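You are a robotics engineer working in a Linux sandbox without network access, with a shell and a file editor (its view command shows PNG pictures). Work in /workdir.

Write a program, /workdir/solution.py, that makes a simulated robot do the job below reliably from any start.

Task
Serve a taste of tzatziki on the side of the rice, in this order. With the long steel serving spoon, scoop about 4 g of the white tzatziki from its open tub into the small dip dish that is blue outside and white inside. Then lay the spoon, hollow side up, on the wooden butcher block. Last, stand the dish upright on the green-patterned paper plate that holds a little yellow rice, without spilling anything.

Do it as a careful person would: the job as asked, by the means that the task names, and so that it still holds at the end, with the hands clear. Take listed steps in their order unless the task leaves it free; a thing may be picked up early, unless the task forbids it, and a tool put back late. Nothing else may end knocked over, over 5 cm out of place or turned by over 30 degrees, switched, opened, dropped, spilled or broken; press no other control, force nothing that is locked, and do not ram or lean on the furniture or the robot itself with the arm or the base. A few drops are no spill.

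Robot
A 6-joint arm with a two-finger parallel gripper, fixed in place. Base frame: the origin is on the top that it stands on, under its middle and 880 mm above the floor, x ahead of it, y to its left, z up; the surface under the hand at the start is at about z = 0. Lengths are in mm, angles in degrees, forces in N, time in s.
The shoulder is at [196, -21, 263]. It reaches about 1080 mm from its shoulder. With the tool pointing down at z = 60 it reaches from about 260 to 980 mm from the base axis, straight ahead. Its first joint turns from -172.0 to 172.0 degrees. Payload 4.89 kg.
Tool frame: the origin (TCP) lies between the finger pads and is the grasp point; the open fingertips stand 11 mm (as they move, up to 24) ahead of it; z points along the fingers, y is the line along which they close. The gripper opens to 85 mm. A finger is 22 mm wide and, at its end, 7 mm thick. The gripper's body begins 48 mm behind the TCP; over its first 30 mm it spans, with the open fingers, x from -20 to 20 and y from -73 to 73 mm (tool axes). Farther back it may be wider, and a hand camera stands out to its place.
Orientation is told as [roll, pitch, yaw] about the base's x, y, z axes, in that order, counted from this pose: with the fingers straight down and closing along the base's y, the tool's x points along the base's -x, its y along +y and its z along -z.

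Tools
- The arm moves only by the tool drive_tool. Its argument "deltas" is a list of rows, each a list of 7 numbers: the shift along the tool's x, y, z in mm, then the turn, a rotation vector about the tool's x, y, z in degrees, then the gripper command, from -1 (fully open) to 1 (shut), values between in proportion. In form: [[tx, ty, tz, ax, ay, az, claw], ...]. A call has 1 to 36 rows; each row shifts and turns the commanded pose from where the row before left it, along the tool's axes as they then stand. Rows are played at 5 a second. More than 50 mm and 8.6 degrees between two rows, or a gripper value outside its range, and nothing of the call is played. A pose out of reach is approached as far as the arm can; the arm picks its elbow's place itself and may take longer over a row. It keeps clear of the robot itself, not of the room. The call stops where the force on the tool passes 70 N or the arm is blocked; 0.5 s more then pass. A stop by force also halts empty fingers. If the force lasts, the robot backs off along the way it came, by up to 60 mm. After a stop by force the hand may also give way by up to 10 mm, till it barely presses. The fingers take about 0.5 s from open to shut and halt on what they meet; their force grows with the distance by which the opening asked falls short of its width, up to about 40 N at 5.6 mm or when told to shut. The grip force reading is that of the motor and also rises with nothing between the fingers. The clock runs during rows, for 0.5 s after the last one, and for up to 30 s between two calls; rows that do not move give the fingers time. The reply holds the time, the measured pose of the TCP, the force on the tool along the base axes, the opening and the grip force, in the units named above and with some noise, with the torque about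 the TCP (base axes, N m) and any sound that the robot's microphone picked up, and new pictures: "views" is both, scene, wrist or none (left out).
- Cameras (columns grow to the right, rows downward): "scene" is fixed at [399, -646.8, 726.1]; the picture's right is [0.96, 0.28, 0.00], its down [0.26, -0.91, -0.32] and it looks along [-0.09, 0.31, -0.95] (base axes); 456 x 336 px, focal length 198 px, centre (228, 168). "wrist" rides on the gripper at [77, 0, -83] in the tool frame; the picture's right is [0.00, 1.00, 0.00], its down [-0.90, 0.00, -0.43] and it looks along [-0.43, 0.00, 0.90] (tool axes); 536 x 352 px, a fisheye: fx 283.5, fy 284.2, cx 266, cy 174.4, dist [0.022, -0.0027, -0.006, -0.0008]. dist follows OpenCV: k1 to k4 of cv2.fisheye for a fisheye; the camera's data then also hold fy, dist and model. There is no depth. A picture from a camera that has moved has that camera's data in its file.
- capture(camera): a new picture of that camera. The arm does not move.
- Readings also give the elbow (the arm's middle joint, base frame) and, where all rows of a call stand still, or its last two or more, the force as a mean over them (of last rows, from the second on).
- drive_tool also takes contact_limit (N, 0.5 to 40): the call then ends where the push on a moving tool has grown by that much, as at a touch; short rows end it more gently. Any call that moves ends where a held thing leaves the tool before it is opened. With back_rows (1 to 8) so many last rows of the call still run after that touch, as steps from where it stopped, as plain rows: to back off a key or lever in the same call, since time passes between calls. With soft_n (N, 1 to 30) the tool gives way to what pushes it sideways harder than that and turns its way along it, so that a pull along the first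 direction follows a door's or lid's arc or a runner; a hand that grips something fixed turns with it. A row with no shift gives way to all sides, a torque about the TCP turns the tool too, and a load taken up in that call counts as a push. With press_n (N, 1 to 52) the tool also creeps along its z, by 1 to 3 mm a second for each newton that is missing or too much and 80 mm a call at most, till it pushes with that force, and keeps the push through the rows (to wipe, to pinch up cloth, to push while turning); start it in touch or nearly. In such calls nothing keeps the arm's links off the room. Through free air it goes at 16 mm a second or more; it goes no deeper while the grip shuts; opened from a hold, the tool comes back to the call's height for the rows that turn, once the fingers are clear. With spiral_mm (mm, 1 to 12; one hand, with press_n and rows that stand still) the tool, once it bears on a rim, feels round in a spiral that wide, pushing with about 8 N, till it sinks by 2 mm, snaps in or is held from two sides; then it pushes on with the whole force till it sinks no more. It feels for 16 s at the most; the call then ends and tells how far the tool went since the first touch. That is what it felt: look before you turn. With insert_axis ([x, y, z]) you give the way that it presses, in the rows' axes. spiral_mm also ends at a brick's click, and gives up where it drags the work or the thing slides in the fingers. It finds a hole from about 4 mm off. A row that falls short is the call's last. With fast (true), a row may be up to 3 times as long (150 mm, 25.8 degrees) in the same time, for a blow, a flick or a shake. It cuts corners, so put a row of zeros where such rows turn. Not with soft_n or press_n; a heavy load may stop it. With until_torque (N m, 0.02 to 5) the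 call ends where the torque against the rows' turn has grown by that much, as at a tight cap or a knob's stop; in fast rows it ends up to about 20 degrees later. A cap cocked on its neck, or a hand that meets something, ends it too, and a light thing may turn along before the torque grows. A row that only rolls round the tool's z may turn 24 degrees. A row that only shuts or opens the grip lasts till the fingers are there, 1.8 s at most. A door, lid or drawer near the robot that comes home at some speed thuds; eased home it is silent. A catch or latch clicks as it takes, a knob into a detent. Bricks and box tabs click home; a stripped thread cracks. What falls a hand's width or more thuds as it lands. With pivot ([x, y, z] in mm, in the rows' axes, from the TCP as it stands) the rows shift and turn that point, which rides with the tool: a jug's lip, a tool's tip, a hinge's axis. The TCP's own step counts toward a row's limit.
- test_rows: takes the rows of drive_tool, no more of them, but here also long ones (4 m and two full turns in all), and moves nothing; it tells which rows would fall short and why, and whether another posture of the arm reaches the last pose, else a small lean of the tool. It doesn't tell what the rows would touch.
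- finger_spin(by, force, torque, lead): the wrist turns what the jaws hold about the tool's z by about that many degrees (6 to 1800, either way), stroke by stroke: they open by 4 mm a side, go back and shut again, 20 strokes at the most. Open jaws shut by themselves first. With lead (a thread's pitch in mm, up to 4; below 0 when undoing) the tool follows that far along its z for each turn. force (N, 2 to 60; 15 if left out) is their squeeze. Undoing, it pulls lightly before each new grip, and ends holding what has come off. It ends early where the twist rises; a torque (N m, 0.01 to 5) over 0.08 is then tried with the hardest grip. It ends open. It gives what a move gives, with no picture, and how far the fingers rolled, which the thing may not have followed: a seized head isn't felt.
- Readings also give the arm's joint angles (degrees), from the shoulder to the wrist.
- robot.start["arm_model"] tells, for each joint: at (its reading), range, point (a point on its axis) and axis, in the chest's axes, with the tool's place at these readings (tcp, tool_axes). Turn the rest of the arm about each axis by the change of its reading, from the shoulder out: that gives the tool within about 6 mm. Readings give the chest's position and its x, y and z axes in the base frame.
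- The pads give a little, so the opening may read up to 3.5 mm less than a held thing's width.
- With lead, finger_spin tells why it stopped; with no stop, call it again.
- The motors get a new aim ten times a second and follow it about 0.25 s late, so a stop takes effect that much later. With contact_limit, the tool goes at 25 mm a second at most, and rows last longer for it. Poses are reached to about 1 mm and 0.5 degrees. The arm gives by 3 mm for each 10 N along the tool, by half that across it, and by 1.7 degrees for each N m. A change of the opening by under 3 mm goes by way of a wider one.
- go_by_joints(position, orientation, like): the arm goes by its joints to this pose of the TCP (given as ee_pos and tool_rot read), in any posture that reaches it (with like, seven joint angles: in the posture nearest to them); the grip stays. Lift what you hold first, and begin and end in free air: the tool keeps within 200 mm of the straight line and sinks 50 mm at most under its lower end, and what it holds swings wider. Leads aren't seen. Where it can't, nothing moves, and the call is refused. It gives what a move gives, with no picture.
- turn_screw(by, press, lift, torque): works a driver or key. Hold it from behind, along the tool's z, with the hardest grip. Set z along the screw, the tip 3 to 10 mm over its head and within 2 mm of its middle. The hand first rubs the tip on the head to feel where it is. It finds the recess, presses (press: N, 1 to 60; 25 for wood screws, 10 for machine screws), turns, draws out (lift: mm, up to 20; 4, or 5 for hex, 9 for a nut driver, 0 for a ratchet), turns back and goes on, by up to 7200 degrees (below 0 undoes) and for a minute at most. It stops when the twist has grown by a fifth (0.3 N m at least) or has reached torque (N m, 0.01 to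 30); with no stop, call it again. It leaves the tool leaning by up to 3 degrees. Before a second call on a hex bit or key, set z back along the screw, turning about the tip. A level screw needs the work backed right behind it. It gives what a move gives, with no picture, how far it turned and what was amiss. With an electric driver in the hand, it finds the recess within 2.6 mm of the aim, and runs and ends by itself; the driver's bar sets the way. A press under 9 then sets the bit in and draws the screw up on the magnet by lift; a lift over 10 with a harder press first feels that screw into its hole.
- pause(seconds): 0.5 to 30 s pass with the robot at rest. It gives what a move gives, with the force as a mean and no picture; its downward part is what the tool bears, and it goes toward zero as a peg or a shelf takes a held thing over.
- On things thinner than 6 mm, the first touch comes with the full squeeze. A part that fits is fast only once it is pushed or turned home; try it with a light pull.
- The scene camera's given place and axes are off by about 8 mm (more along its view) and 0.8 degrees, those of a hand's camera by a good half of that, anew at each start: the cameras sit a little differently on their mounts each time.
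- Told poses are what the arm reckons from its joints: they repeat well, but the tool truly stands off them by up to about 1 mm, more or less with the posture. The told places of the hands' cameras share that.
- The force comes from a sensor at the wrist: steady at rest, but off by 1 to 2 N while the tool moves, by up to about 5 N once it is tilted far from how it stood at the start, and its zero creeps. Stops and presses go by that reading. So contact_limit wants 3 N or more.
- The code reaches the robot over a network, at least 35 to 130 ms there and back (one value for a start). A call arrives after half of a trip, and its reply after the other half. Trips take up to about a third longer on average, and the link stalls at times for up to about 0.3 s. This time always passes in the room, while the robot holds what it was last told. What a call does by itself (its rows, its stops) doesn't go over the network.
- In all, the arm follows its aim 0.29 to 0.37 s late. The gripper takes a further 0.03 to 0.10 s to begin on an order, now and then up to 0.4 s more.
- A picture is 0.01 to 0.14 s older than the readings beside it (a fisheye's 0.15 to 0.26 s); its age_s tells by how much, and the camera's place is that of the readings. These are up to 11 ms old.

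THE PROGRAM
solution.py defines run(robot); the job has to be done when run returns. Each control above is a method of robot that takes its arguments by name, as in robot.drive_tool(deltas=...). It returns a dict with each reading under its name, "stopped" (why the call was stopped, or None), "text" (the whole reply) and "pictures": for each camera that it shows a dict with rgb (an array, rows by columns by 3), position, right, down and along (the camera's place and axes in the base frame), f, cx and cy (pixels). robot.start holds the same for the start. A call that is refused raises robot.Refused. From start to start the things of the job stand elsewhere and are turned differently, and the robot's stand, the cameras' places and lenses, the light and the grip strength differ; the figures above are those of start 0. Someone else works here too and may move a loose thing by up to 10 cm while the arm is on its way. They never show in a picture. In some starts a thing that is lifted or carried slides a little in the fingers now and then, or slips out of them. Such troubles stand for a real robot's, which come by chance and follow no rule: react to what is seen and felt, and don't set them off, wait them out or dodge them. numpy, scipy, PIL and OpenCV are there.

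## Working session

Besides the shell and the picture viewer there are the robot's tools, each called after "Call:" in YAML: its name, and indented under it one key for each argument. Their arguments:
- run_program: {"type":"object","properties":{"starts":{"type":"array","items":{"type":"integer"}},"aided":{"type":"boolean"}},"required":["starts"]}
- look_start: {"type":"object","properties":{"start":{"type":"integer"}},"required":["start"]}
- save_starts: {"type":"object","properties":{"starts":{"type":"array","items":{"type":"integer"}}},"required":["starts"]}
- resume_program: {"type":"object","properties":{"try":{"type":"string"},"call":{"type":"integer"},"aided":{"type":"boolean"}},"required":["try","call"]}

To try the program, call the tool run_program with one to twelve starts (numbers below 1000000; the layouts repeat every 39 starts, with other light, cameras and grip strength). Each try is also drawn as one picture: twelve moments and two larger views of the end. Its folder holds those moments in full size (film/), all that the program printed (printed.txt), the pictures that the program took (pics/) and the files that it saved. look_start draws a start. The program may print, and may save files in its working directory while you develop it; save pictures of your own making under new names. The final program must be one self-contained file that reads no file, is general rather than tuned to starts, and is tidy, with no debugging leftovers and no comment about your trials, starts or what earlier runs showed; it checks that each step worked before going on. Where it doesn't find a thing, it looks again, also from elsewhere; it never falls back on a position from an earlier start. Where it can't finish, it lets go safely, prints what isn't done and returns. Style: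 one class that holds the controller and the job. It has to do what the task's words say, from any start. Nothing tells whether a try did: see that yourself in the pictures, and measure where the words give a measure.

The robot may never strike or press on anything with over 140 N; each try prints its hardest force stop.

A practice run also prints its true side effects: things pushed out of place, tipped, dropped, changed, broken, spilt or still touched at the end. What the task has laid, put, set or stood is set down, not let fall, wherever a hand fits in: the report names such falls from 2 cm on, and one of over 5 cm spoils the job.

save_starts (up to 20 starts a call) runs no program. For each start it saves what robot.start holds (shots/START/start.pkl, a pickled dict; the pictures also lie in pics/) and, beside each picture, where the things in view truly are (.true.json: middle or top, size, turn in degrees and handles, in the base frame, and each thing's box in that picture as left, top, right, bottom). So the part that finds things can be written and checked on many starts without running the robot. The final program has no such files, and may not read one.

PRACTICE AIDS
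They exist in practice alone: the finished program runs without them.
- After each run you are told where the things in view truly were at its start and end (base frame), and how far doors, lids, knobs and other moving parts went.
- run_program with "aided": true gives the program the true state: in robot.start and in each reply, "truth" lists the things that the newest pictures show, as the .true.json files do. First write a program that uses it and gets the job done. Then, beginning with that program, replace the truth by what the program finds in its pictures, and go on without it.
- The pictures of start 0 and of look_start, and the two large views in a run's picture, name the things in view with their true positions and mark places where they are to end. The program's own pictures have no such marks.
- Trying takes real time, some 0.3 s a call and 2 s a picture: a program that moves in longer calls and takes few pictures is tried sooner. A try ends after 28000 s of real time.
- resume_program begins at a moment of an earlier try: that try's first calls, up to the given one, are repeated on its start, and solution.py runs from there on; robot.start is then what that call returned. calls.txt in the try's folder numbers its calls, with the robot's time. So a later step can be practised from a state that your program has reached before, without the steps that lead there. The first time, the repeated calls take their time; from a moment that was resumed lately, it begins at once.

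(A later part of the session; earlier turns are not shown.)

```bash
cd /workdir; wc -l src/*.py; cat src/00_head.py src/10_move.py
```

```text
  193 src/00_head.py
  181 src/10_move.py
  131 src/20_see.py
  203 src/30_find.py
  136 src/40_plan.py
  307 src/50_job.py
 1151 total
"""Serve a taste of tzatziki: spoon it into the dip dish, lay the spoon on the block, stand the dish by the rice.

Lengths are in mm and angles in degrees. A pose is a 4 x 4 matrix in the base frame, and most
helpers take whole arrays of poses, so that many ways of doing a step are weighed at once.
"""
import cv2
import numpy as np
from scipy import ndimage, optimize
from scipy.spatial.transform import Rotation, Slerp

X, Y, Z = np.eye(3)

# The arm, and the joint ranges in which it keeps clear of itself and of its stand.
SHOULDER = np.array([60.0, 0.0, 263.0])
UPPER_ARM, FOREARM, WRIST_SIDE, WRIST_DROP, HAND_LENGTH = 425.0, 392.2, 133.6, 100.0, 242.0
JOINT_LOW = np.array([-104, -30, 8, -60, 22, -173])
JOINT_HIGH = np.array([135, 105, 151, 265, 158, 173])
STAND_HALF, STAND_TOP, COLUMN_RADIUS = np.array([160, 140]), 80.0, 100.0
DOWN = np.diag([-1.0, 1.0, -1.0, 1.0])
CAMERA = np.array([77.0, 0.0, -83.0])
FINGER_REACH, FINGER_HALF_WIDTH = 24.0, 11.0
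OPEN, SHUT = -1.0, 1.0

# Balls (x, y, z, radius) that cover the hand, in the tool frame.
HAND = np.array([[0, -24, -22, 15], [0, 24, -22, 15], [0, -32, -55, 22], [0, 32, -55, 22], [0, 0, -105, 44],
                 [0, 0, -160, 46], [0, 0, -242, 62], [82, -18, -98, 26], [82, 18, -98, 26], [55, 0, -130, 25]], float)

# The spoon lies along x, hollow side up, with the origin on the table under its middle.
SPOON_EDGE = np.array([[-134, 3, 1], [-128, 8.5, 1], [-98, 8.3, 2], [-74, 7.8, 4.2], [-26, 5.6, 12.2], [-2, 4.6, 16.1],
                       [22, 4.1, 19.4], [49, 4.4, 21], [54, 10, 17], [60, 18, 16], [68, 24.5, 16], [79, 28, 16.5],
                       [90, 28.8, 17], [100, 27.6, 18], [113, 23.2, 18.7], [123.5, 17.2, 19.4], [130.5, 9.2, 20], [133.5, 2, 20]])
SPOON_TIP = np.array([133.5, 0.0, 20.0])
BOWL_MIDDLE = np.array([93.0, 0.0, 17.5])
BOWL_HALF_LENGTH, BOWL_HALF_WIDTH = 40.5, 28.5
SPOON = np.array([[-128, 0, 2, 8], [-95, 0, 4, 8], [-60, 0, 8, 8], [25, 0, 21, 6], [75, 0, 16, 16], [112, 0, 16, 16]], float)

# Radius and height of the rims of the round things, and the heights of what things stand on.
RIMS = {"tub": (55.0, 67.0), "dish": (42.0, 30.0), "plate": (128.0, 26.0)}
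DISH, DISH_FLARE = np.array([[0.0, 0.0, 36.0, 42.0]]), 25.0
BLOCK_TOP, PLATE_FLOOR, LADEN_TOP = 60.0, 63.0, 160.0

# Scooping: the spoon's pitch in the tub and on the way, and how far past the tub's middle its tip goes in.
DIP_PITCH, CARRY_PITCH, DIP_AHEAD = 37.0, 15.0, 25.0

# The helping in grams, and how wide a dollop of that weight is in the spoon and in the dish.
HELPING, WIDTH_IN_SPOON, WIDTH_IN_DISH = 4.0, 22.0, 26.5

# The map of the surroundings: square cells, and levels of the same size above each.
MAP_CELL, MAP_SHAPE, MAP_LEVELS = 10.0, (160, 240), 32
MAP_CELLS = np.dstack([*(MAP_CELL * np.indices(MAP_SHAPE)), np.zeros(MAP_SHAPE)]) - [250, 1200, 0]


def shift(offset):
    """Pose that moves by an offset."""
    offset = np.asarray(offset, float)
    pose = np.tile(np.eye(4), offset.shape[:-1] + (1, 1))
    pose[..., :3, 3] = offset
    return pose


def turn(axis, degrees):
    """Pose that turns about a unit axis through the origin."""
    vector = np.radians(degrees)[..., None] * np.asarray(axis, float)
    pose = np.tile(np.eye(4), vector.shape[:-1] + (1, 1))
    pose[..., :3, :3] = Rotation.from_rotvec(vector.reshape(-1, 3)).as_matrix().reshape(vector.shape[:-1] + (3, 3))
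    return pose


def heading(degrees):
    """Level unit vector."""
    angle = np.radians(degrees)
    return np.stack([np.cos(angle), np.sin(angle), 0 * angle], -1)


def bearing(vector):
    """Direction of a vector as seen from above."""
    return np.degrees(np.arctan2(vector[..., 1], vector[..., 0]))


def roll_of(pose):
    """How far a pose's y axis rises above the level."""
    return np.degrees(np.arcsin(pose[2, 1]))


def level_of(pose):
    """Height of what a lying thing rests on: the table or the block."""
    return BLOCK_TOP * (pose[2, 3] > BLOCK_TOP / 2)


def wrap(degrees):
    return (degrees + 180) % 360 - 180


def length(vector):
    return np.linalg.norm(vector, axis=-1)


def place(poses, points):
    """Every point carried by every pose."""
    return points @ np.swapaxes(poses[..., :3, :3], -1, -2) + poses[..., None, :3, 3]


def combinations(*choices):
    """All combinations of the choices, as one flat array for each."""
    return [grid.ravel().astype(float) for grid in np.meshgrid(*choices, indexing="ij")]


def search(score, candidates, spread):
    """The values that score highest: the best few candidates, bettered by ever finer trials about them."""
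    scatter = np.random.default_rng(0).normal(size=(120, len(spread))) * spread
    for scale in (1, 1, 0.6, 0.35, 0.2):
        leaders = candidates[np.argsort(-score(candidates))[:5]]
        candidates = np.concatenate([leaders, (leaders[:, None] + scale * scatter).reshape(-1, len(spread))])
    return candidates[score(candidates).argmax()]


def joints(poses):
    """Joint angles for tool poses, with the elbow up; NaN where they are out of reach."""
    x, z = poses[..., :3, 0], poses[..., :3, 2]
    wrist = poses[..., :3, 3] - HAND_LENGTH * z - SHOULDER
    with np.errstate(invalid="ignore", divide="ignore"):
        base = np.radians(bearing(wrist)) - np.arcsin(WRIST_SIDE / length(wrist[..., :2]))
        ahead = heading(np.degrees(base))
        sway = np.arccos((z * np.cross(Z, ahead)).sum(-1))
        lean = np.arctan2(-(z * ahead).sum(-1), -z[..., 2])
        out = (wrist * ahead).sum(-1) - WRIST_DROP * np.cos(lean)
        up = wrist[..., 2] + WRIST_DROP * np.sin(lean)
        elbow = np.arccos((out ** 2 + up ** 2 - UPPER_ARM ** 2 - FOREARM ** 2) / (2 * UPPER_ARM * FOREARM))
    shoulder = np.arctan2(out, up) - np.arctan2(FOREARM * np.sin(elbow), UPPER_ARM + FOREARM * np.cos(elbow))
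    zero = np.sin(lean)[..., None] * Z - np.cos(lean)[..., None] * ahead
    roll = np.arctan2((x * np.cross(z, zero)).sum(-1), (x * zero).sum(-1))
    return np.degrees(np.stack([base, shoulder, elbow, shoulder + elbow - lean, sway, roll], -1))


def slack(poses):
    """Degrees left to the nearest joint limit along each run of poses; below zero it can't be followed."""
    q = joints(poses)
    left = np.minimum(q - JOINT_LOW, JOINT_HIGH - q).min(-1)
    left = np.minimum(left, np.maximum(q[..., 1] + 13, 15 - q[..., 0]))
    left = np.nan_to_num(left, nan=-90.0).min(-1)
    return np.where((np.abs(np.diff(q[..., 5], axis=-1)) > 180).any(-1), -90.0, left)


def project(shot, points):
    """Pixel (column, row) of points in a picture of the fisheye camera."""
    local = (points - shot["pose"][:3, 3]) @ shot["pose"][:3, :3]
    off_axis = np.maximum(np.hypot(local[..., 0], local[..., 1]), 1e-6)
    angle = np.minimum(np.arctan2(off_axis, local[..., 2]), 1.35)
    radius = angle * np.polyval([*shot["dist"][::-1], 1.0], angle ** 2) / off_axis
    return local[..., :2] * radius[..., None] * shot["focal"] + shot["centre"]


def unproject(shot, pixels, height):
    """Points at the given height that show at these pixels."""
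    flat = (np.asarray(pixels, float) - shot["centre"]) / shot["focal"]
    radius = np.maximum(length(flat), 1e-9)
    angle = radius
    for _ in range(6):
        angle = radius / np.polyval([*shot["dist"][::-1], 1.0], angle ** 2)
    rays = np.concatenate([flat * (np.sin(angle) / radius)[..., None], np.cos(angle)[..., None]], -1)
    rays, eye = rays @ shot["pose"][:3, :3].T, shot["pose"][:3, 3]
    return eye + rays * ((height - eye[2]) / rays[..., 2])[..., None]


def sample(image, pixels):
    """Values of an image at a two-dimensional array of pixels; zero outside it."""
    return cv2.remap(image, pixels.astype(np.float32), None, cv2.INTER_LINEAR)


def plane(middle, half, cell, height):
    """Square grid of points about a middle; its first index runs along x and its second along y."""
    steps = np.arange(-round(half / cell), round(half / cell) + 1) * cell
    x, y = np.meshgrid(middle[0] + steps, middle[1] + steps, indexing="ij")
    return np.stack([x, y, np.full_like(x, height)], -1)


class TzatzikiServer:
    """Drives the arm, finds the things with the wrist camera and does the job."""

    def __init__(self, robot):
        self.robot = robot
        self.reading = robot.start
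        self.claw = OPEN
        self.held = None
        self.seat = self.grasp = np.eye(4)
        self.camera_fix = np.eye(4)
        self.shots = []
        self.room = np.full(MAP_SHAPE + (MAP_LEVELS,), 200.0)
        self.where = {}
        self.spoon = None
        self.tip_height = 34.5
        self.load = self.served = 0.0

    # ---------------------------------------------------------------- moving

    @property
    def pose(self):
        pose = shift(self.reading["ee_pos"])
        pose[:3, :3] = Rotation.from_euler("xyz", self.reading["tool_rot"], degrees=True).as_matrix()
        return pose @ DOWN

    def rows(self, poses, speed, spin):
        """Rows that lead through the poses at an even pace, in mm and degrees a second."""
        poses = np.concatenate([self.pose[None], np.reshape(poses, (-1, 4, 4))])
        turns = Rotation.from_matrix(poses[:, :3, :3])
        seconds = np.maximum(length(np.diff(poses[:, :3, 3], axis=0)) / speed,
                             np.degrees((turns[:-1].inv() * turns[1:]).magnitude()) / spin)
        times = np.concatenate([[0], np.cumsum(seconds + 1e-6)])
        ticks = np.linspace(0, times[-1], int(np.ceil(times[-1] * 5)) + 1)
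        points = np.stack([np.interp(ticks, times, poses[:, axis, 3]) for axis in range(3)], -1)
        turns = Slerp(times, turns)(ticks)
        moves = turns[:-1].inv().apply(np.diff(points, axis=0))
        twists = (turns[:-1].inv() * turns[1:]).as_rotvec(degrees=True)
        return np.column_stack([moves, twists, np.full(len(moves), self.claw)]).tolist()

    def follow(self, poses, speed=200, spin=40, touch=None):
        """Move through the poses. With touch (N), stop at such a push and tell whether it came."""
        rows = self.rows(poses, speed, spin) + [[0.0] * 6 + [self.claw]]
        options = {"contact_limit": touch} if touch else {}
        for part in np.array_split(rows, -(-len(rows) // 36)):
            self.reading = self.robot.drive_tool(deltas=part.tolist(), views="none", **options)
            self.check_hold()
            if "out of reach" in self.reading["text"]:
                raise RuntimeError("the arm fell short of a pose")
            if self.reading["stopped"]:
                if touch:
                    return True
                raise RuntimeError("the arm was stopped: " + self.reading["stopped"])
        return False

    def wait(self, seconds):
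        self.reading = self.robot.pause(seconds=seconds)
        self.check_hold()

    def set_claw(self, claw):
        self.claw = claw
        self.reading = self.robot.drive_tool(deltas=[[0.0] * 6 + [claw]] * 3, views="none")

    def check_hold(self):
        if self.held and self.reading["width"] < 0.6:
            name, self.held = self.held, None
            raise RuntimeError(f"the {name} slipped out of the fingers")

    def allowed(self, poses):
        """Whether the robot itself agrees that it can follow the poses from where it stands."""
        rows = self.rows(poses, 1000, 150)
        try:
            return "short" not in self.robot.test_rows(deltas=rows)["text"]
        except self.robot.Refused:
            return True

    def clearance(self, poses, balls):
        """Least gap between the mapped things and balls that ride on each run of poses."""
        cells = np.moveaxis((place(poses, balls[:, :3]) - MAP_CELLS[0, 0]) / MAP_CELL - Z / 2, -1, 0)
        above = np.maximum(cells[2] - MAP_LEVELS + 1, 0) * MAP_CELL
        gaps = ndimage.map_coordinates(self.room, cells, order=1, mode="nearest") + above - balls[:, 3]
        return gaps.min((-1, -2))

    @staticmethod
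    def carried(grasp, balls):
        """Balls that cover the hand and a thing held in this grasp, in the tool frame."""
        return np.vstack([HAND, np.column_stack([place(np.linalg.inv(grasp), balls[:, :3]), balls[:, 3]])])

    def body(self):
        """Balls that cover the hand as it is now."""
        if self.held:
            return self.carried(self.grasp, SPOON if self.held == "spoon" else DISH)
        return np.vstack([HAND, [[0, -40, 5, 14], [0, 40, 5, 14]]])

    @staticmethod
    def routes(start, goal):
        """Ways round the base from one pose to another that keep the tool's tilt, and the detour of each."""
        share = np.linspace(0, 1, 25)
        bump = np.minimum(1, 5 * np.minimum(share, 1 - share))
        lift, pull = combinations([0, 30, 60, 100, 160, 240], [0, 50, 120, 250, -80, -180])
        first, last = joints(start), joints(goal)
        expected = np.nan_to_num((last[0] - last[5]) - (first[0] - first[5]))
        change = Rotation.from_matrix(goal[:3, :3] @ start[:3, :3].T).as_quat()
        yaw = expected + wrap(np.degrees(2 * np.arctan2(change[2], change[3])) - expected)
        ends = Rotation.from_matrix([start[:3, :3], (turn(Z, -yaw) @ goal)[:3, :3]])
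        attitude = np.tile(np.eye(4), (len(share), 1, 1))
        attitude[:, :3, :3] = Slerp([0, 1], ends)(share).as_matrix()
        a, b = start[:3, 3] - SHOULDER, goal[:3, 3] - SHOULDER
        angle = bearing(a) + share * (bearing(b) - bearing(a))
        radius = length(a[:2]) + share * (length(b[:2]) - length(a[:2])) - pull[:, None] * np.sin(np.pi * share)
        height = a[2] + share * (b[2] - a[2]) + lift[:, None] * bump
        points = SHOULDER + radius[..., None] * heading(angle) + height[..., None] * Z
        return shift(points) @ turn(Z, yaw * share) @ attitude, lift + 0.7 * np.abs(pull)

    def route(self, run):
        """The best way through free air to the start of a run that the arm can then follow, if there is one."""
        routes, detour = self.routes(self.pose, run[0])
        left = slack(routes[:, 1:])
        gap = self.clearance(routes[:, 2:-2], self.body())
        cost = detour + 12 * np.maximum(0, 30 - gap) + 10 * np.maximum(0, 4 - left)
        cost[left < min(-1, slack(routes[0, :1]))] = np.inf
        for best in np.argsort(cost)[:4]:
            if np.isfinite(cost[best]) and self.allowed(np.concatenate([routes[best, 1:], run])):
                return routes[best, 1:]
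        return None

    def strain(self, runs, balls):
        """Cost of each run of tool poses for coming near joint limits or things; infinite out of reach."""
        left = slack(runs)
        cost = 3 * np.maximum(0, 14 - left) + 3 * np.maximum(0, 25 - self.clearance(runs, balls))
        return np.where(left < 0, np.inf, cost)

    def approach(self, runs, cost):
        """Go to the start of the cheapest run that can be reached and followed, and tell which it is."""
        cost = cost + 0.06 * np.nan_to_num(np.abs(joints(runs[:, 0]) - joints(self.pose))).max(-1)
        order = [best for best in np.argsort(cost)[:25] if np.isfinite(cost[best])]
        for best in order:
            way = self.route(runs[best])
            if way is not None:
                self.follow(way, *((130, 30) if self.held else (220, 40)))
                return best
        if self.held or not order:
            raise RuntimeError("there is no way to the next pose")
        self.go_by_joints(runs[order[0], 0])
        return order[0]

    def go_by_joints(self, goal):
        orientation = Rotation.from_matrix((goal @ DOWN)[:3, :3]).as_euler("xyz", degrees=True)
        self.reading = self.robot.go_by_joints(position=goal[:3, 3].tolist(), orientation=orientation.tolist(),
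                                               like=np.insert(joints(goal), 2, 0.0).tolist())

    def rise(self, height):
        """Lift the hand, drawing it toward the base where the arm would not reach otherwise."""
        inward = -heading(bearing(self.pose[:3, 3] - SHOULDER))
        goals = shift(height * Z + np.array([0, 10, 25, 50, 90, -20, -50])[:, None] * inward) @ self.pose
        self.follow(goals[np.argmax(np.minimum(slack(goals[:, None]), 0))], 80)

    # ---------------------------------------------------------------- taking pictures

    def shoot(self):
        """Take a wrist picture with the arm at rest."""
        picture = self.robot.capture(camera="wrist")["pictures"]["wrist"]
        told = shift(picture["position"])
        axes = np.column_stack([picture["right"], picture["down"], picture["along"]])
        told[:3, :3] = Rotation.from_matrix(axes).as_matrix()
        return {"rgb": np.asarray(picture["rgb"], np.float32), "told": told, "pose": told @ self.camera_fix,
                "focal": np.array([picture["f"], picture["fy"]]), "centre": np.array([picture["cx"], picture["cy"]]),
                "dist": np.array(picture["dist"]), "width": self.reading["width"], "hidden": []}

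    def look_from_above(self, angle, radius, lean=0):
        """Add a wide picture from high over the table."""
        goal = shift(SHOULDER * [1, 1, 0] + radius * heading(angle) + 410 * Z) @ turn(Z, angle) @ turn(Y, lean) @ DOWN
        if slack(goal[None]) > 0:
            self.approach(goal[None, None], np.zeros(1))
            self.shots.append(self.shoot())

    def look_at(self, target, distance, earlier=(), dislike=np.zeros_like):
        """A close picture of a point, from as steeply above as is handy and from another side than the earlier ones.

        A held thing stays about level. dislike gives a cost for each yaw of the hand.
        """
        if self.held:
            pitches, asides = ([8, 16], [-0.42, 0.42]) if self.held == "spoon" else (0, 0)
            yaws, leans, sides = combinations(np.arange(0, 360, 15), pitches, asides)
            attitudes = turn(Z, yaws) @ turn(Y, leans) @ self.grasp
            sights = np.column_stack([-0.2 + 0 * sides, sides, 1 + 0 * sides])
        else:
            yaws, leans, sides = combinations(np.arange(0, 360, 15), [0, 15, 30, 45], np.arange(0, 360, 45))
            attitudes = turn(heading(sides), leans) @ turn(Z, yaws) @ DOWN
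            sights = np.array([[-0.27, 0, 1]])
        attitudes[:, :3, 3] = 0
        poses = shift(target) @ attitudes @ shift(-distance * sights / length(sights)[:, None] - CAMERA)
        eyes = place(poses, CAMERA[None])[:, 0]
        cost = self.strain(poses[:, None], self.body() + [0, 0, 0, 15]) + 0.3 * leans + dislike(yaws)
        cost += np.degrees(np.arccos(np.clip((eyes[:, 2] - target[2]) / distance, -1, 1)))
        for shot in earlier:
            cost += 120 * np.maximum(0, 0.55 - length(eyes - shot["pose"][:3, 3]) / distance)
        self.approach(poses[:, None], cost)
        return self.shoot()
```

```bash
cd /workdir; cat src/50_job.py
```

```text
    # ---------------------------------------------------------------- finding the things

    def survey(self):
        """Look over the table, calibrate the camera on the block, and map what stands where."""
        side = 1 if bearing(self.pose[:3, 3] - SHOULDER) < 0 else -1
        self.shots = []
        for angle in (-62, 0, 62):
            self.look_from_above(side * angle, 490, 15)
        for angle in (31, -31, 100, -85):
            if self.map_block():
                break
            self.look_from_above(angle, 700)
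        if not self.map_block():
            raise RuntimeError("the butcher block is not to be seen")
        toward = bearing(MAP_CELLS[self.block].mean(0) - SHOULDER)
        for angle in (36, 0, -36):
            self.look_from_above(toward + side * angle, 760)
        self.map_block()
        middle = MAP_CELLS.reshape(-1, 3)[ndimage.distance_transform_edt(self.free_wood).argmax()] + BLOCK_TOP * Z
        close = []
        for yaw, distance in ((-100, 290), (-35, 230), (35, 300), (100, 250)):
            wanted = bearing(middle - SHOULDER) + yaw
            close.append(self.look_at(middle, distance, close[-2:], lambda yaws: np.abs(wrap(yaws - wanted))))
        if not self.fit_camera(close, middle):
            raise RuntimeError("the block's grain is not to be made out")
        self.shots += close
        self.map_block()
        self.map_heights()
        self.map_room()

    def look_again(self, attempt):
        """Add wide pictures from new places, for a thing that has not been found."""
        toward = bearing(MAP_CELLS[self.block].mean(0) - SHOULDER)
        first = len(self.shots)
        for angle in np.array([-60, -20, 20, 60]) + 13 * (attempt % 3 - 1):
            self.look_from_above(toward + angle, *((740, 0) if attempt % 2 else (520, 15)))
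        return self.shots[first:]

    def locate(self, name):
        """Find the tub, the dish or the plate, make sure of it from two sides, and return those pictures."""
        radius, top = RIMS[name]
        wide, guess, skip = self.shots, self.where.get(name), []
        for attempt in range(6):
            if guess is None:
                on_block = name == "plate" or (name == "dish" and attempt % 3 == 2)
                guess = self.find_rim(name, wide, MAP_CELLS[self.block].mean(0) + on_block * BLOCK_TOP * Z, 800, 3.0, skip)[0]
            shots, middle = [], guess
            for _ in range(2):
                shots.append(self.look_at(middle + top * Z, 200 + radius, shots))
                middle, score = self.find_rim(name, shots[-1:], middle, 130, 1.5)
            middle, score = self.find_rim(name, shots, middle, 20, 1.5)
            if score > 0.42:
                self.where[name] = self.fit_rim(name, shots, middle)
                self.dbg = (self.where[name], score)
                return shots
            skip.append(guess)
            guess = None
            if attempt % 2 == 0:
                wide = self.look_again(attempt // 2)
        raise RuntimeError(f"the {name} is not to be found")

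    def locate_spoon(self):
        """Find the lying spoon and make sure of its pose from two sides."""
        wide, guess, skip = self.shots, self.spoon, []
        for attempt in range(8):
            if guess is None:
                reach, level = (350, BLOCK_TOP) if attempt % 4 == 3 else (850, 0.0)
                guess = self.find_spoon(wide, MAP_CELLS[self.block].mean(0), reach, 5.0, level, skip)[0]
            shots, pose, level = [], guess, level_of(guess)
            for _ in range(4):
                along = bearing(pose[:3, 0])
                shots = shots[-1:] + [self.look_at(pose[:3, 3] + 12 * Z, 300, shots[-1:], lambda yaws: 15 * heading(yaws - along)[:, 0] ** 2)]
                pose, likeness = self.find_spoon(shots, pose[:3, 3], 130, 3.0, level)
                if len(shots) == 2 and not 0.32 < likeness < 0.43:
                    break
            self.dbg = (pose, likeness, roll_of(pose))
            if likeness > 0.39:
                self.spoon = pose
                self.shots += shots
                return
            skip.append(guess[:3, 3])
            guess = None
            if attempt % 2 == 0:
                wide = self.look_again(attempt // 2)
        raise RuntimeError("the spoon is not to be found")

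    def stays(self, name, shot):
        """Whether a picture shows the thing still where it was found."""
        if name == "spoon":
            pose, edges = self.fit_spoon([shot], self.spoon)
            moved = length((pose - self.spoon) @ np.append(BOWL_MIDDLE, 1))
            self.dbg = (edges, moved)
            return edges > 0.36 and moved < 6
        middle, score = self.find_rim(name, [shot], self.where[name], 14, 1.5)
        self.dbg = (score, length(middle - self.where[name]))
        return score > 0.25 and length(middle - self.where[name]) < 6

    def watch(self, name):
        """Picture taken with a thing in hand over another; if that one is not in place, find it anew and start over."""
        shot = self.shoot()
        if self.held == "spoon":
            self.refit_grasp(shot)
        if not self.stays(name, shot):
            self.rise(40)
            self.locate(name)
            raise RuntimeError(f"the {name} is not where it was seen")
        return shot

    def remap(self):
        """Carve the map anew and take the things of the job out of it, since their places are known."""
        self.map_heights()
        for name, middle in self.where.items():
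            self.erase(middle[None], RIMS[name][0] + 12)
        self.erase(place(self.spoon, np.linspace(-130, 130, 14)[:, None] * X), 48)
        self.map_room()

    # ---------------------------------------------------------------- taking and setting down

    def take(self, name, run, width):
        """From the start of a run, come down on a thing while it stays in place, grip it and lift it."""
        self.set_claw(1 - 2 * width / 85)
        for step, pose in enumerate(run):
            blocked = step and self.follow(pose, 25, touch=8) and length(self.pose[:3, 3] - run[-1, :3, 3]) > 5
            if blocked or not self.stays(name, self.shoot()):
                self.follow(run[max(step - 1, 0)::-1], 50)
                raise RuntimeError(f"the {name} is not where it was seen")
        self.set_claw(SHUT)
        self.held = name
        self.seat = self.grasp = np.linalg.inv(self.spoon if name == "spoon" else shift(self.where[name])) @ self.pose
        self.check_hold()
        self.follow(shift(20 * Z) @ self.pose, 30)

    def set_down(self, goal):
        """Lower the held thing until it rests at a pose, let go and draw the hand back."""
        self.follow(shift(25 * Z) @ goal @ self.seat, 50)
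        self.follow(shift(-2.5 * Z) @ goal @ self.seat, 15, touch=10 if self.held == "spoon" else 5)
        if self.pose[2, 3] > (goal @ self.seat)[2, 3] + 12:
            raise RuntimeError(f"something is in the way of the {self.held}")
        if self.held == "spoon":
            self.spoon = goal
        else:
            self.where[self.held] = goal[:3, 3]
        width, self.held = self.reading["width"], None
        self.set_claw(1 - 2 * (width + (20 if width > 6.5 else 12)) / 85)
        self.follow(self.pose @ shift(-26 * Z), 40)
        self.rise(60)

    def put_spoon(self, places, cost):
        """Set the spoon down at the best of these places."""
        runs = self.descents(places @ self.seat)
        self.set_down(places[self.approach(runs, cost + self.strain(runs, HAND[2:]))])

    def take_spoon(self):
        """Get the spoon into the hand, held for scooping; move it first if it lies badly for that."""
        for _ in range(4):
            self.locate_spoon()
            self.remap()
            grasps, cost = self.working_grasps()
            if level_of(self.spoon) and self.served > 0.75 * HELPING:
                return
            runs = self.descents(self.spoon @ turn(X, -roll_of(self.spoon)) @ grasps)
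            direct = cost + self.strain(runs, HAND[2:])
            if direct.min() < cost.min() + 60 and abs(roll_of(self.spoon)) < 8:
                self.take("spoon", runs[self.approach(runs, direct)], 30)
                self.rise(40)
                return
            grasp, width, better = self.plan_fetch()
            run = self.descents(self.spoon @ grasp)
            self.approach(run[None], np.zeros(1))
            self.take("spoon", run, width)
            run = np.stack([shift(30 * Z) @ better, better]) @ self.seat
            self.approach(run[None], np.zeros(1))
            self.set_down(better)
        raise RuntimeError("the spoon could not be taken")

    def spoon_sits_well(self):
        """Whether the spoon is in the hand much as it was taken."""
        slip = self.seat @ np.linalg.inv(self.grasp)
        return self.reading["width"] > 7 and abs(roll_of(slip)) < 14 and length(slip @ [*SPOON_TIP, 1] - [*SPOON_TIP, 1]) < 55

    # ---------------------------------------------------------------- the three steps

    def scoop(self, wanted):
        """Dip the spoon, deeper or less deep each time, until it holds about that many grams."""
        self.map_room("tub")
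        headings, runs, cost = self.scoop_choices(self.grasp)
        best = self.approach(runs, cost)
        self.follow(runs[best, -1], 60)
        self.watch("tub")
        for attempt in range(9):
            if not self.spoon_sits_well():
                raise RuntimeError("the spoon has shifted in the fingers")
            run = self.scoop_runs(self.where["tub"], headings[best], self.tip_height) @ self.grasp
            self.load = 0.0
            self.follow(run[1], 60)
            self.follow(run[2], 40)
            self.follow(run[3:], 50)
            self.wait(2)
            before = self.grasp
            self.load = self.weigh_load(self.watch("tub"))
            if abs(self.load - wanted) < 0.55 + 0.06 * attempt:
                return
            if length((np.linalg.inv(before) - np.linalg.inv(self.grasp)) @ [*SPOON_TIP, 1]) < 5:
                self.tip_height = np.clip(self.tip_height + np.clip(0.8 * (self.load - wanted), -2.2, 3), 12, 45)
        raise RuntimeError("the spoon did not take up the right amount")

    def pour(self):
        """Carry the spoon to the dish and tip it until it is empty."""
        self.map_room()
        (headings, sides), runs, cost = self.pour_choices(self.grasp)
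        best = self.approach(runs, cost)
        run = self.pour_runs(self.where["dish"], headings[best], sides[best])
        self.watch("dish")
        self.follow(run[1] @ self.grasp, 50, 25)
        if not self.weigh_load(self.watch("dish")):
            self.load = 0.0
            raise RuntimeError("the tzatziki is no longer in the spoon")
        self.served, self.load = self.served + self.load, 0.0
        for _ in range(2):
            self.follow(run[2:] @ self.grasp, 45, 25)
            self.wait(3)
            self.follow(run[3::-1] @ self.grasp, 70, 35)
            if self.weigh_load(self.watch("dish")) < 1:
                break
        self.dbg = (headings[best], sides[best])

    def dose(self):
        """Spoon the helping into the dish."""
        while self.served < 0.75 * HELPING:
            if self.held == "spoon" and not self.load and not self.spoon_sits_well():
                self.map_room()
                self.put_spoon(*self.better_places())
            if self.held != "spoon":
                self.load = 0.0
                self.take_spoon()
            if abs(self.served + self.load - HELPING) > 1:
                self.scoop(HELPING - self.served)
            self.pour()

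    def lay_spoon(self):
        """Lay the spoon on the bare part of the block and see that it lies there."""
        if self.held != "spoon":
            self.take_spoon()
        if self.held:
            self.map_room()
            places, margin = self.resting_places(self.free_wood, BLOCK_TOP, 3)
            self.put_spoon(places, np.maximum(0, 70 - margin))
            self.set_claw(OPEN)
            self.locate_spoon()
        if not level_of(self.spoon):
            raise RuntimeError("the spoon is not on the block")

    def take_dish(self):
        """Pinch the dish's rim, on a side from which it can also be stood on the plate."""
        self.rice = self.find_rice(self.locate("plate"), self.where["plate"])
        self.dbg = self.weigh_dish(self.locate("dish"))
        grasps = self.dish_grasps()
        self.map_room("dish")
        later = np.tile([self.stand_choices(grasp, self.rice)[-1].min() for grasp in grasps[:2]], len(grasps) // 2)
        runs = self.descents(shift(self.where["dish"]) @ grasps)
        clear_sight = np.vstack([HAND, [[50, 0, -40, 30]]])
        self.take("dish", runs[self.approach(runs, self.strain(runs, clear_sight) + later)], 20)

    def stand_dish(self):
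        """Stand the dish on the plate beside the rice and see that it stands there."""
        if self.held != "dish":
            self.take_dish()
        else:
            self.rice = self.find_rice(self.locate("plate"), self.where["plate"])
        spots, runs, cost = self.stand_choices(self.grasp, self.rice)
        best = self.approach(runs, cost)
        self.watch("plate")
        self.set_down(runs[best, -1] @ np.linalg.inv(self.grasp))
        self.set_claw(OPEN)
        self.weigh_dish(self.locate("dish"))
        if length(self.where["dish"] - self.where["plate"]) > 60:
            raise RuntimeError("the dish is not on the plate")

    def find_things(self):
        self.survey()
        for name in RIMS:
            self.shots += self.locate(name)

    def recover(self):
        """After a mishap, get the hand up into free air."""
        self.rise(60)
        if not self.held:
            self.set_claw(OPEN)

    def serve(self):
        steps = [("finding the things", self.find_things), ("spooning the tzatziki into the dish", self.dose),
                 ("laying the spoon on the block", self.lay_spoon), ("standing the dish on the plate", self.stand_dish)]
        failures = 0
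        while steps and failures < 4:
            try:
                steps[0][1]()
                steps, failures = steps[1:], 0
            except (RuntimeError, self.robot.Refused) as trouble:
                print(f"While {steps[0][0]}: {trouble}")
                failures += 1
                self.recover()
        if steps:
            print("Not done: " + "; ".join(what for what, _ in steps))


def run(robot):
    TzatzikiServer(robot).serve()
```

```bash
cd /workdir; cat src/40_plan.py; cat dev/trace.py dev/build.sh dev/off.py
```

```text
    # ---------------------------------------------------------------- ways of doing each step

    @staticmethod
    def handle_grasps(along, lean, flip):
        """Tool poses in the spoon's frame that take the handle by its edges, the fingertips just off the ground."""
        sin, cos = np.sin(np.radians(lean)), np.cos(np.radians(lean))
        x = along - FINGER_REACH * sin + FINGER_HALF_WIDTH * cos * np.sign(sin)
        z = 2.5 + FINGER_REACH * cos + FINGER_HALF_WIDTH * np.abs(sin)
        return shift(np.column_stack([x, 0 * x, z])) @ turn(Y, -lean) @ turn(Z, 180 + flip) @ DOWN

    @staticmethod
    def rim_grasps(points, outward, lean, overlap, flip):
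        """Tool poses that pinch a flaring wall at points of its rim, leaning as the wall does."""
        attitudes = turn(Z, outward) @ turn(Y, lean) @ turn(Z, 90 + flip) @ DOWN
        return shift(points) @ attitudes @ shift((overlap - FINGER_REACH) * Z)

    @staticmethod
    def descents(poses, height=70):
        """Runs that come down on the poses, the last stretch along the fingers."""
        near = poses @ shift(-22 * Z)
        return np.stack([shift(height * Z) @ poses @ shift(-35 * Z), near, poses], -3)

    @staticmethod
    def scoop_runs(tub, headings, tip_height):
        """Poses of the spoon: over the tub, at its mouth, dipped, just out of the paste, and levelled."""
        ahead = np.array([0, 0, 0, 0, 5]) + DIP_AHEAD
        heights = [125, 77, tip_height, 57, 92]
        pitches = [CARRY_PITCH, DIP_PITCH, DIP_PITCH, DIP_PITCH, CARRY_PITCH]
        run = shift(np.column_stack([ahead, 0 * ahead, heights])) @ turn(Y, pitches) @ shift(-SPOON_TIP)
        return shift(tub) @ turn(Z, headings)[..., None, :, :] @ run

    @staticmethod
    def pour_runs(dish, headings, sides):
        """Poses of the spoon from over the dish until it hangs in it, tipped toward a side (0 is over its tip)."""
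        down = heading(sides) * [BOWL_HALF_LENGTH, BOWL_HALF_WIDTH, 0]
        lips = BOWL_MIDDLE + down / length(down)[..., None] * [BOWL_HALF_LENGTH, BOWL_HALF_WIDTH, 0]
        axes, back = heading(sides + 90), -3 * heading(sides)
        steps = [shift(12 * X + 120 * Z) @ turn(Y, 8), shift(8 * X + 66 * Z) @ turn(Y, CARRY_PITCH),
                 shift(40 * Z) @ turn(axes, 40), shift(back + 28 * Z) @ turn(axes, 60), shift(back + 22 * Z) @ turn(axes, 78)]
        return np.stack([shift(dish) @ turn(Z, headings) @ step @ shift(-lips) for step in steps], -3)

    def scoop_choices(self, grasp):
        headings = np.arange(0, 360, 5.0)
        runs = self.scoop_runs(self.where["tub"], headings, 25) @ grasp
        return headings, runs, self.strain(runs, self.carried(grasp, SPOON[:3]))

    def pour_choices(self, grasp):
        headings, sides = combinations(np.arange(0, 360, 10), [0, -20, 20, -35, 35, -50, 50, -62, 62])
        runs = self.pour_runs(self.where["dish"], headings, sides) @ grasp
        return (headings, sides), runs, self.strain(runs, self.carried(grasp, SPOON[:3])) + 0.3 * np.abs(sides)

    @staticmethod
    def resting_places(free, level, stride):
        """Poses of the spoon on the free cells of the map, and how much room each leaves round it."""
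        margins = ndimage.distance_transform_edt(free, sampling=MAP_CELL) - MAP_CELL / 2
        spots = MAP_CELLS[::stride, ::stride][margins[::stride, ::stride] > 30] + level * Z
        spoons = (shift(spots)[:, None] @ turn(Z, np.arange(0, 360, 15))).reshape(-1, 4, 4)
        cells = (place(spoons, SPOON[:, :3]) - MAP_CELLS[0, 0])[..., :2] / MAP_CELL
        margin = (ndimage.map_coordinates(margins, np.moveaxis(cells, -1, 0), order=1) - [8, 8, 8, 8, 26, 22]).min(-1)
        return spoons[margin > 8], margin[margin > 8]

    def lay_choices(self, grasp):
        spoons, margin = self.resting_places(self.free_wood, BLOCK_TOP, 3)
        runs = self.descents(spoons @ grasp)
        return spoons, runs, self.strain(runs, HAND[2:]) + np.maximum(0, 70 - margin)

    def working_grasps(self):
        """Grasps of the handle, and what it costs to scoop, pour and lay the spoon down with each."""
        along, lean = combinations([-12, -30], [60, 52, 44, 36, 26, 14])
        grasps = self.handle_grasps(along, lean, 0)
        cost = [sum(choices(grasp)[-1].min(initial=np.inf) for choices in (self.scoop_choices, self.pour_choices, self.lay_choices))
                for grasp in grasps]
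        return grasps, np.array(cost) + np.abs(lean - 52) + np.abs(along + 12)

    def fetching_grasps(self):
        """Grasps that serve to move the spoon to a better place, how wide to open for each, and their cost."""
        along, lean, flip = combinations([-50, -25, -5, 15, 30], np.arange(-45, 46, 15), [0, 180])
        around, side = combinations([-100, -80, -55, 0, 55, 80, 100], [0, 180])
        rim = BOWL_MIDDLE + heading(around) * [BOWL_HALF_LENGTH, BOWL_HALF_WIDTH, 0]
        outward = bearing(heading(around) / [BOWL_HALF_LENGTH, BOWL_HALF_WIDTH, 1])
        grasps = np.concatenate([self.handle_grasps(along, lean, flip), self.rim_grasps(rim, outward, 42, 9, side)])
        widths = np.concatenate([np.full(len(along), 28.0), np.full(len(around), 12.0)])
        return grasps, widths, np.concatenate([0.6 * np.abs(along + 5), 60 + 0.3 * np.abs(np.abs(around) - 90)])

    def table_cells(self, spoon):
        """Bare cells of the map that lie between things standing on the table, and so on the table too."""
        corners = np.vstack([MAP_CELLS[self.block], place(spoon, SPOON[:, :3]), *self.where.values(), np.zeros(3)])
        hull = cv2.convexHull(((corners - MAP_CELLS[0, 0])[:, 1::-1] / MAP_CELL).round().astype(np.int32))
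        table = ndimage.binary_dilation(cv2.fillPoly(np.zeros(MAP_SHAPE, np.uint8), [hull], 1), iterations=2)
        return table & ~ndimage.binary_opening(self.relief > 0, np.ones((2, 2)))

    def better_places(self):
        """Places on the table near the spoon's own, and what it costs to take it from each for scooping."""
        places, margin = self.resting_places(self.table_cells(self.spoon), 0.0, 3)
        cost = 0.1 * length(places[:, :3, 3] - self.spoon[:3, 3]) + np.maximum(0, 45 - margin)
        cost += 0.15 * np.abs(wrap(bearing(places[:, :3, 0]) - bearing(self.spoon[:3, 0])))
        near = np.argsort(cost)[:3000]
        taking = [extra + self.strain(self.descents(places[near] @ grasp), HAND[2:] + [0, 0, 0, 10])
                  for grasp, extra in zip(*self.working_grasps())]
        return places[near], cost[near] + np.min(taking, axis=0)

    def plan_fetch(self):
        """Grasp, opening and new place for a spoon that can't be taken for scooping as it lies."""
        grasps, widths, cost = self.fetching_grasps()
        grasps = shift((widths > 20)[:, None] * 20 * abs(self.spoon[2, 1]) * Z) @ grasps
        cost = cost + self.strain(self.descents(self.spoon @ grasps), HAND[2:])
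        places, later = self.better_places()
        best = (np.inf,)
        for k in np.argsort(cost)[:20]:
            total = cost[k] + later + self.strain(self.descents(places @ grasps[k]), HAND[2:])
            total += 0.1 * np.nan_to_num(np.abs(joints(places @ grasps[k]) - joints(self.spoon @ grasps[k]))).max(-1)
            if total.min(initial=np.inf) < best[0]:
                best = (total.min(), grasps[k], widths[k], places[total.argmin()])
        if len(best) == 1:
            raise RuntimeError("the spoon lies out of reach")
        return best[1:]

    def dish_grasps(self):
        outward, flip = combinations(np.arange(0, 360, 10), [0, 180])
        radius, top = RIMS["dish"]
        return self.rim_grasps((radius - 1.5) * heading(outward) + top * Z, outward, DISH_FLARE, 17, flip)

    def stand_choices(self, grasp, rice):
        """Ways to stand the dish on the plate's floor, well beside the rice and with the fingers clear of both."""
        plate = self.where["plate"]
        offset, direction, yaw = combinations([22, 30, 38], np.arange(0, 360, 15), np.arange(0, 360, 15))
        spots = plate + offset[:, None] * heading(direction) + (PLATE_FLOOR - BLOCK_TOP) * Z
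        poses = shift(spots) @ turn(Z, yaw) @ grasp
        runs = self.descents(poses, 60)
        fingers = place(poses, np.array([[0, -16, 20], [0, 16, 20]]))
        cost = self.strain(runs, HAND[2:])
        cost += 4 * np.maximum(0, 52 - length(spots[:, None, :2] - rice[:, :2]).min(-1, initial=99))
        cost += 2 * np.maximum(0, 20 - length(fingers[..., None, :2] - rice[:, :2]).min((-1, -2), initial=99))
        cost += 2 * np.maximum(0, length(fingers[..., :2] - plate[:2]).max(-1) - 72)
        return spots, runs, cost



# ---- development only
import functools, pickle, time as _time, traceback
LOG=[]; _depth=[]
def _short(v):
    if isinstance(v,np.ndarray):
        if v.shape==(4,4): return '<%.0f %.0f %.0f|%.0f>'%(*v[:3,3],bearing(v[:3,0]))
        return str(np.round(v,1).tolist()) if v.size<=12 else ''
    if isinstance(v,(tuple,list)): return '('+','.join(_short(x) for x in v[:4])+')'
    if isinstance(v,(float,np.floating)): return '%.2f'%v
    return '' if isinstance(v,dict) or v is None else str(v)
def _wrap(name):
    f=getattr(TzatzikiServer,name)
    @functools.wraps(f)
    def g(self,*a,**k):
        _depth.append(name); self.dbg=None
        try:
            r=f(self,*a,**k)
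        except Exception as e:
            print(self.reading['t'],name,'!!',repr(e)[:150],file=_out,flush=True); raise
        finally: _depth.pop()
        if name=='shoot': LOG.append(dict(tag='/'.join(_depth),t=self.reading['t'],shot={**r,'rgb':r['rgb'].astype(np.uint8)},tool=self.pose,grasp=self.grasp.copy(),where=dict(self.where),spoon=self.spoon,held=self.held,seat=self.seat,truth=getattr(self,'truth',None)))
        else: print(self.reading['t'],' '*len(_depth)+name,_short([x for x in a if isinstance(x,(str,int,float))]),'->',_short(r),_short(self.dbg) if name!='fit_camera' else _short(self.dbg.x),'w',self.reading['width'],(self.reading['stopped'] or '')[:50],file=_out,flush=True)
        self.dbg=None
        return r
    setattr(TzatzikiServer,name,g)
for _n in TRACE: _wrap(_n)
def restore(s,r,t):
    d=pickle.load(open('/workdir/runs/%s/log.pkl'%r,'rb')); s.camera_fix=d['fix']
    for e in d['log']: e['shot']['rgb']=e['shot']['rgb'].astype(np.float32); e['shot']['pose']=e['shot']['told']@d['fix']; e['shot'].setdefault('hidden',[])
    s.shots=[e['shot'] for e in d['log'] if e['t']<=t and not e['held'] and not e['tag'].endswith('take')]
    e=[e for e in d['log'] if e['t']>t+.2][0]
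    s.where,s.spoon,s.grasp,s.held=e['where'],e['spoon'],e['grasp'],e['held']; s.seat=e.get('seat',s.grasp); s.claw=SHUT if s.held else OPEN
    s.map_block(); s.remap()
def run(robot):
    global _out
    _out=open('trace.txt','w'); s=TzatzikiServer(robot)
    try:
        if 'RESUME' in globals(): restore(s,*RESUME); job(s)
        else: s.serve()
    except Exception: print(traceback.format_exc()[-700:])
    finally:
        pickle.dump(dict(log=LOG,heights=getattr(s,'heights',None),fix=s.camera_fix),open('log.pkl','wb')); _out.close()
cd /workdir
(cat src/*.py; echo; echo "TRACE=[n for n in 'shoot fit_camera locate locate_spoon stays refit_grasp take set_down take_spoon plan_fetch scoop pour go_by_joints look_again weigh_load weigh_dish put_spoon'.split() if hasattr(TzatzikiServer,n)]"; cat $1 dev/trace.py </dev/null) > solution.py
python -c "import ast;ast.parse(open('solution.py').read())"
import sys,glob,pickle,types,time,numpy as np,cv2
sys.path.insert(0,'/workdir/dev'); from show import tile
np.set_printoptions(suppress=True,linewidth=220,precision=2)
exec(''.join(open(f).read() for f in sorted(glob.glob('/workdir/src/*.py'))))
def load(f,cal=True):
    d=pickle.load(open(f,'rb'))
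    for k in('survey','cal','spoon','tub','dish','plate'):
        for x in d[k]: x['rgb']=x['rgb'].astype(np.float32); x['hidden']=[]
    s=TzatzikiServer(types.SimpleNamespace(start=d['start'])); s.shots=list(d['survey'])
    blk=d['truth']['butcher block']; c=np.array(blk['centre'])+30*Z+place(turn(Z,blk['yaw']),np.array([[120,-130,0.]]))[0]
    if cal:
        s.fit_camera(d['cal'],c)
        for k in('spoon','tub','dish','plate'):
            for x in d[k]: x['pose']=x['told']@s.camera_fix
    return s,d
FILES=sorted(glob.glob('/workdir/runs/02[56]_start*/data.pkl'))
def nm(f): return f.split('_start')[1].split('/')[0]
def runlog(r):
    f=glob.glob('/workdir/runs/'+r+'*/log.pkl')[0]; d=pickle.load(open(f,'rb'))
    for e in d['log']:
        e['shot']['rgb']=e['shot']['rgb'].astype(np.float32); e['shot']['pose']=e['shot']['told']@d['fix']; e['shot'].setdefault('hidden',[])
    s=TzatzikiServer(types.SimpleNamespace(start={})); s.camera_fix=d['fix']
    return s,d['log'],d
def sheet(L,cols=4,k=.6,crop=None):
    ims=[]
    for e in L:
        im=e['shot']['rgb'].clip(0,255).astype(np.uint8)
        if crop: im=im[crop[1]:crop[3],crop[0]:crop[2]]
        im=cv2.resize(im,None,fx=k,fy=k,interpolation=cv2.INTER_AREA if k<1 else cv2.INTER_CUBIC); cv2.putText(im,'%.0f %s'%(e['t'],e['tag'][-26:]),(2,12),0,.4,(255,255,0),1); ims.append(im)
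    tile(ims,cols)
_t=open('/workdir/dev/trace.py').read(); exec(_t[_t.index('def restore'):_t.index('def run(')])
def state(r,t):
    s=TzatzikiServer(types.SimpleNamespace(start={})); restore(s,r,t); return s

def at(s,e):
    s.reading={'ee_pos':e['tool'][:3,3],'tool_rot':Rotation.from_matrix((e['tool']@DOWN)[:3,:3]).as_euler('xyz',degrees=True),'width':e['shot']['width']}
```

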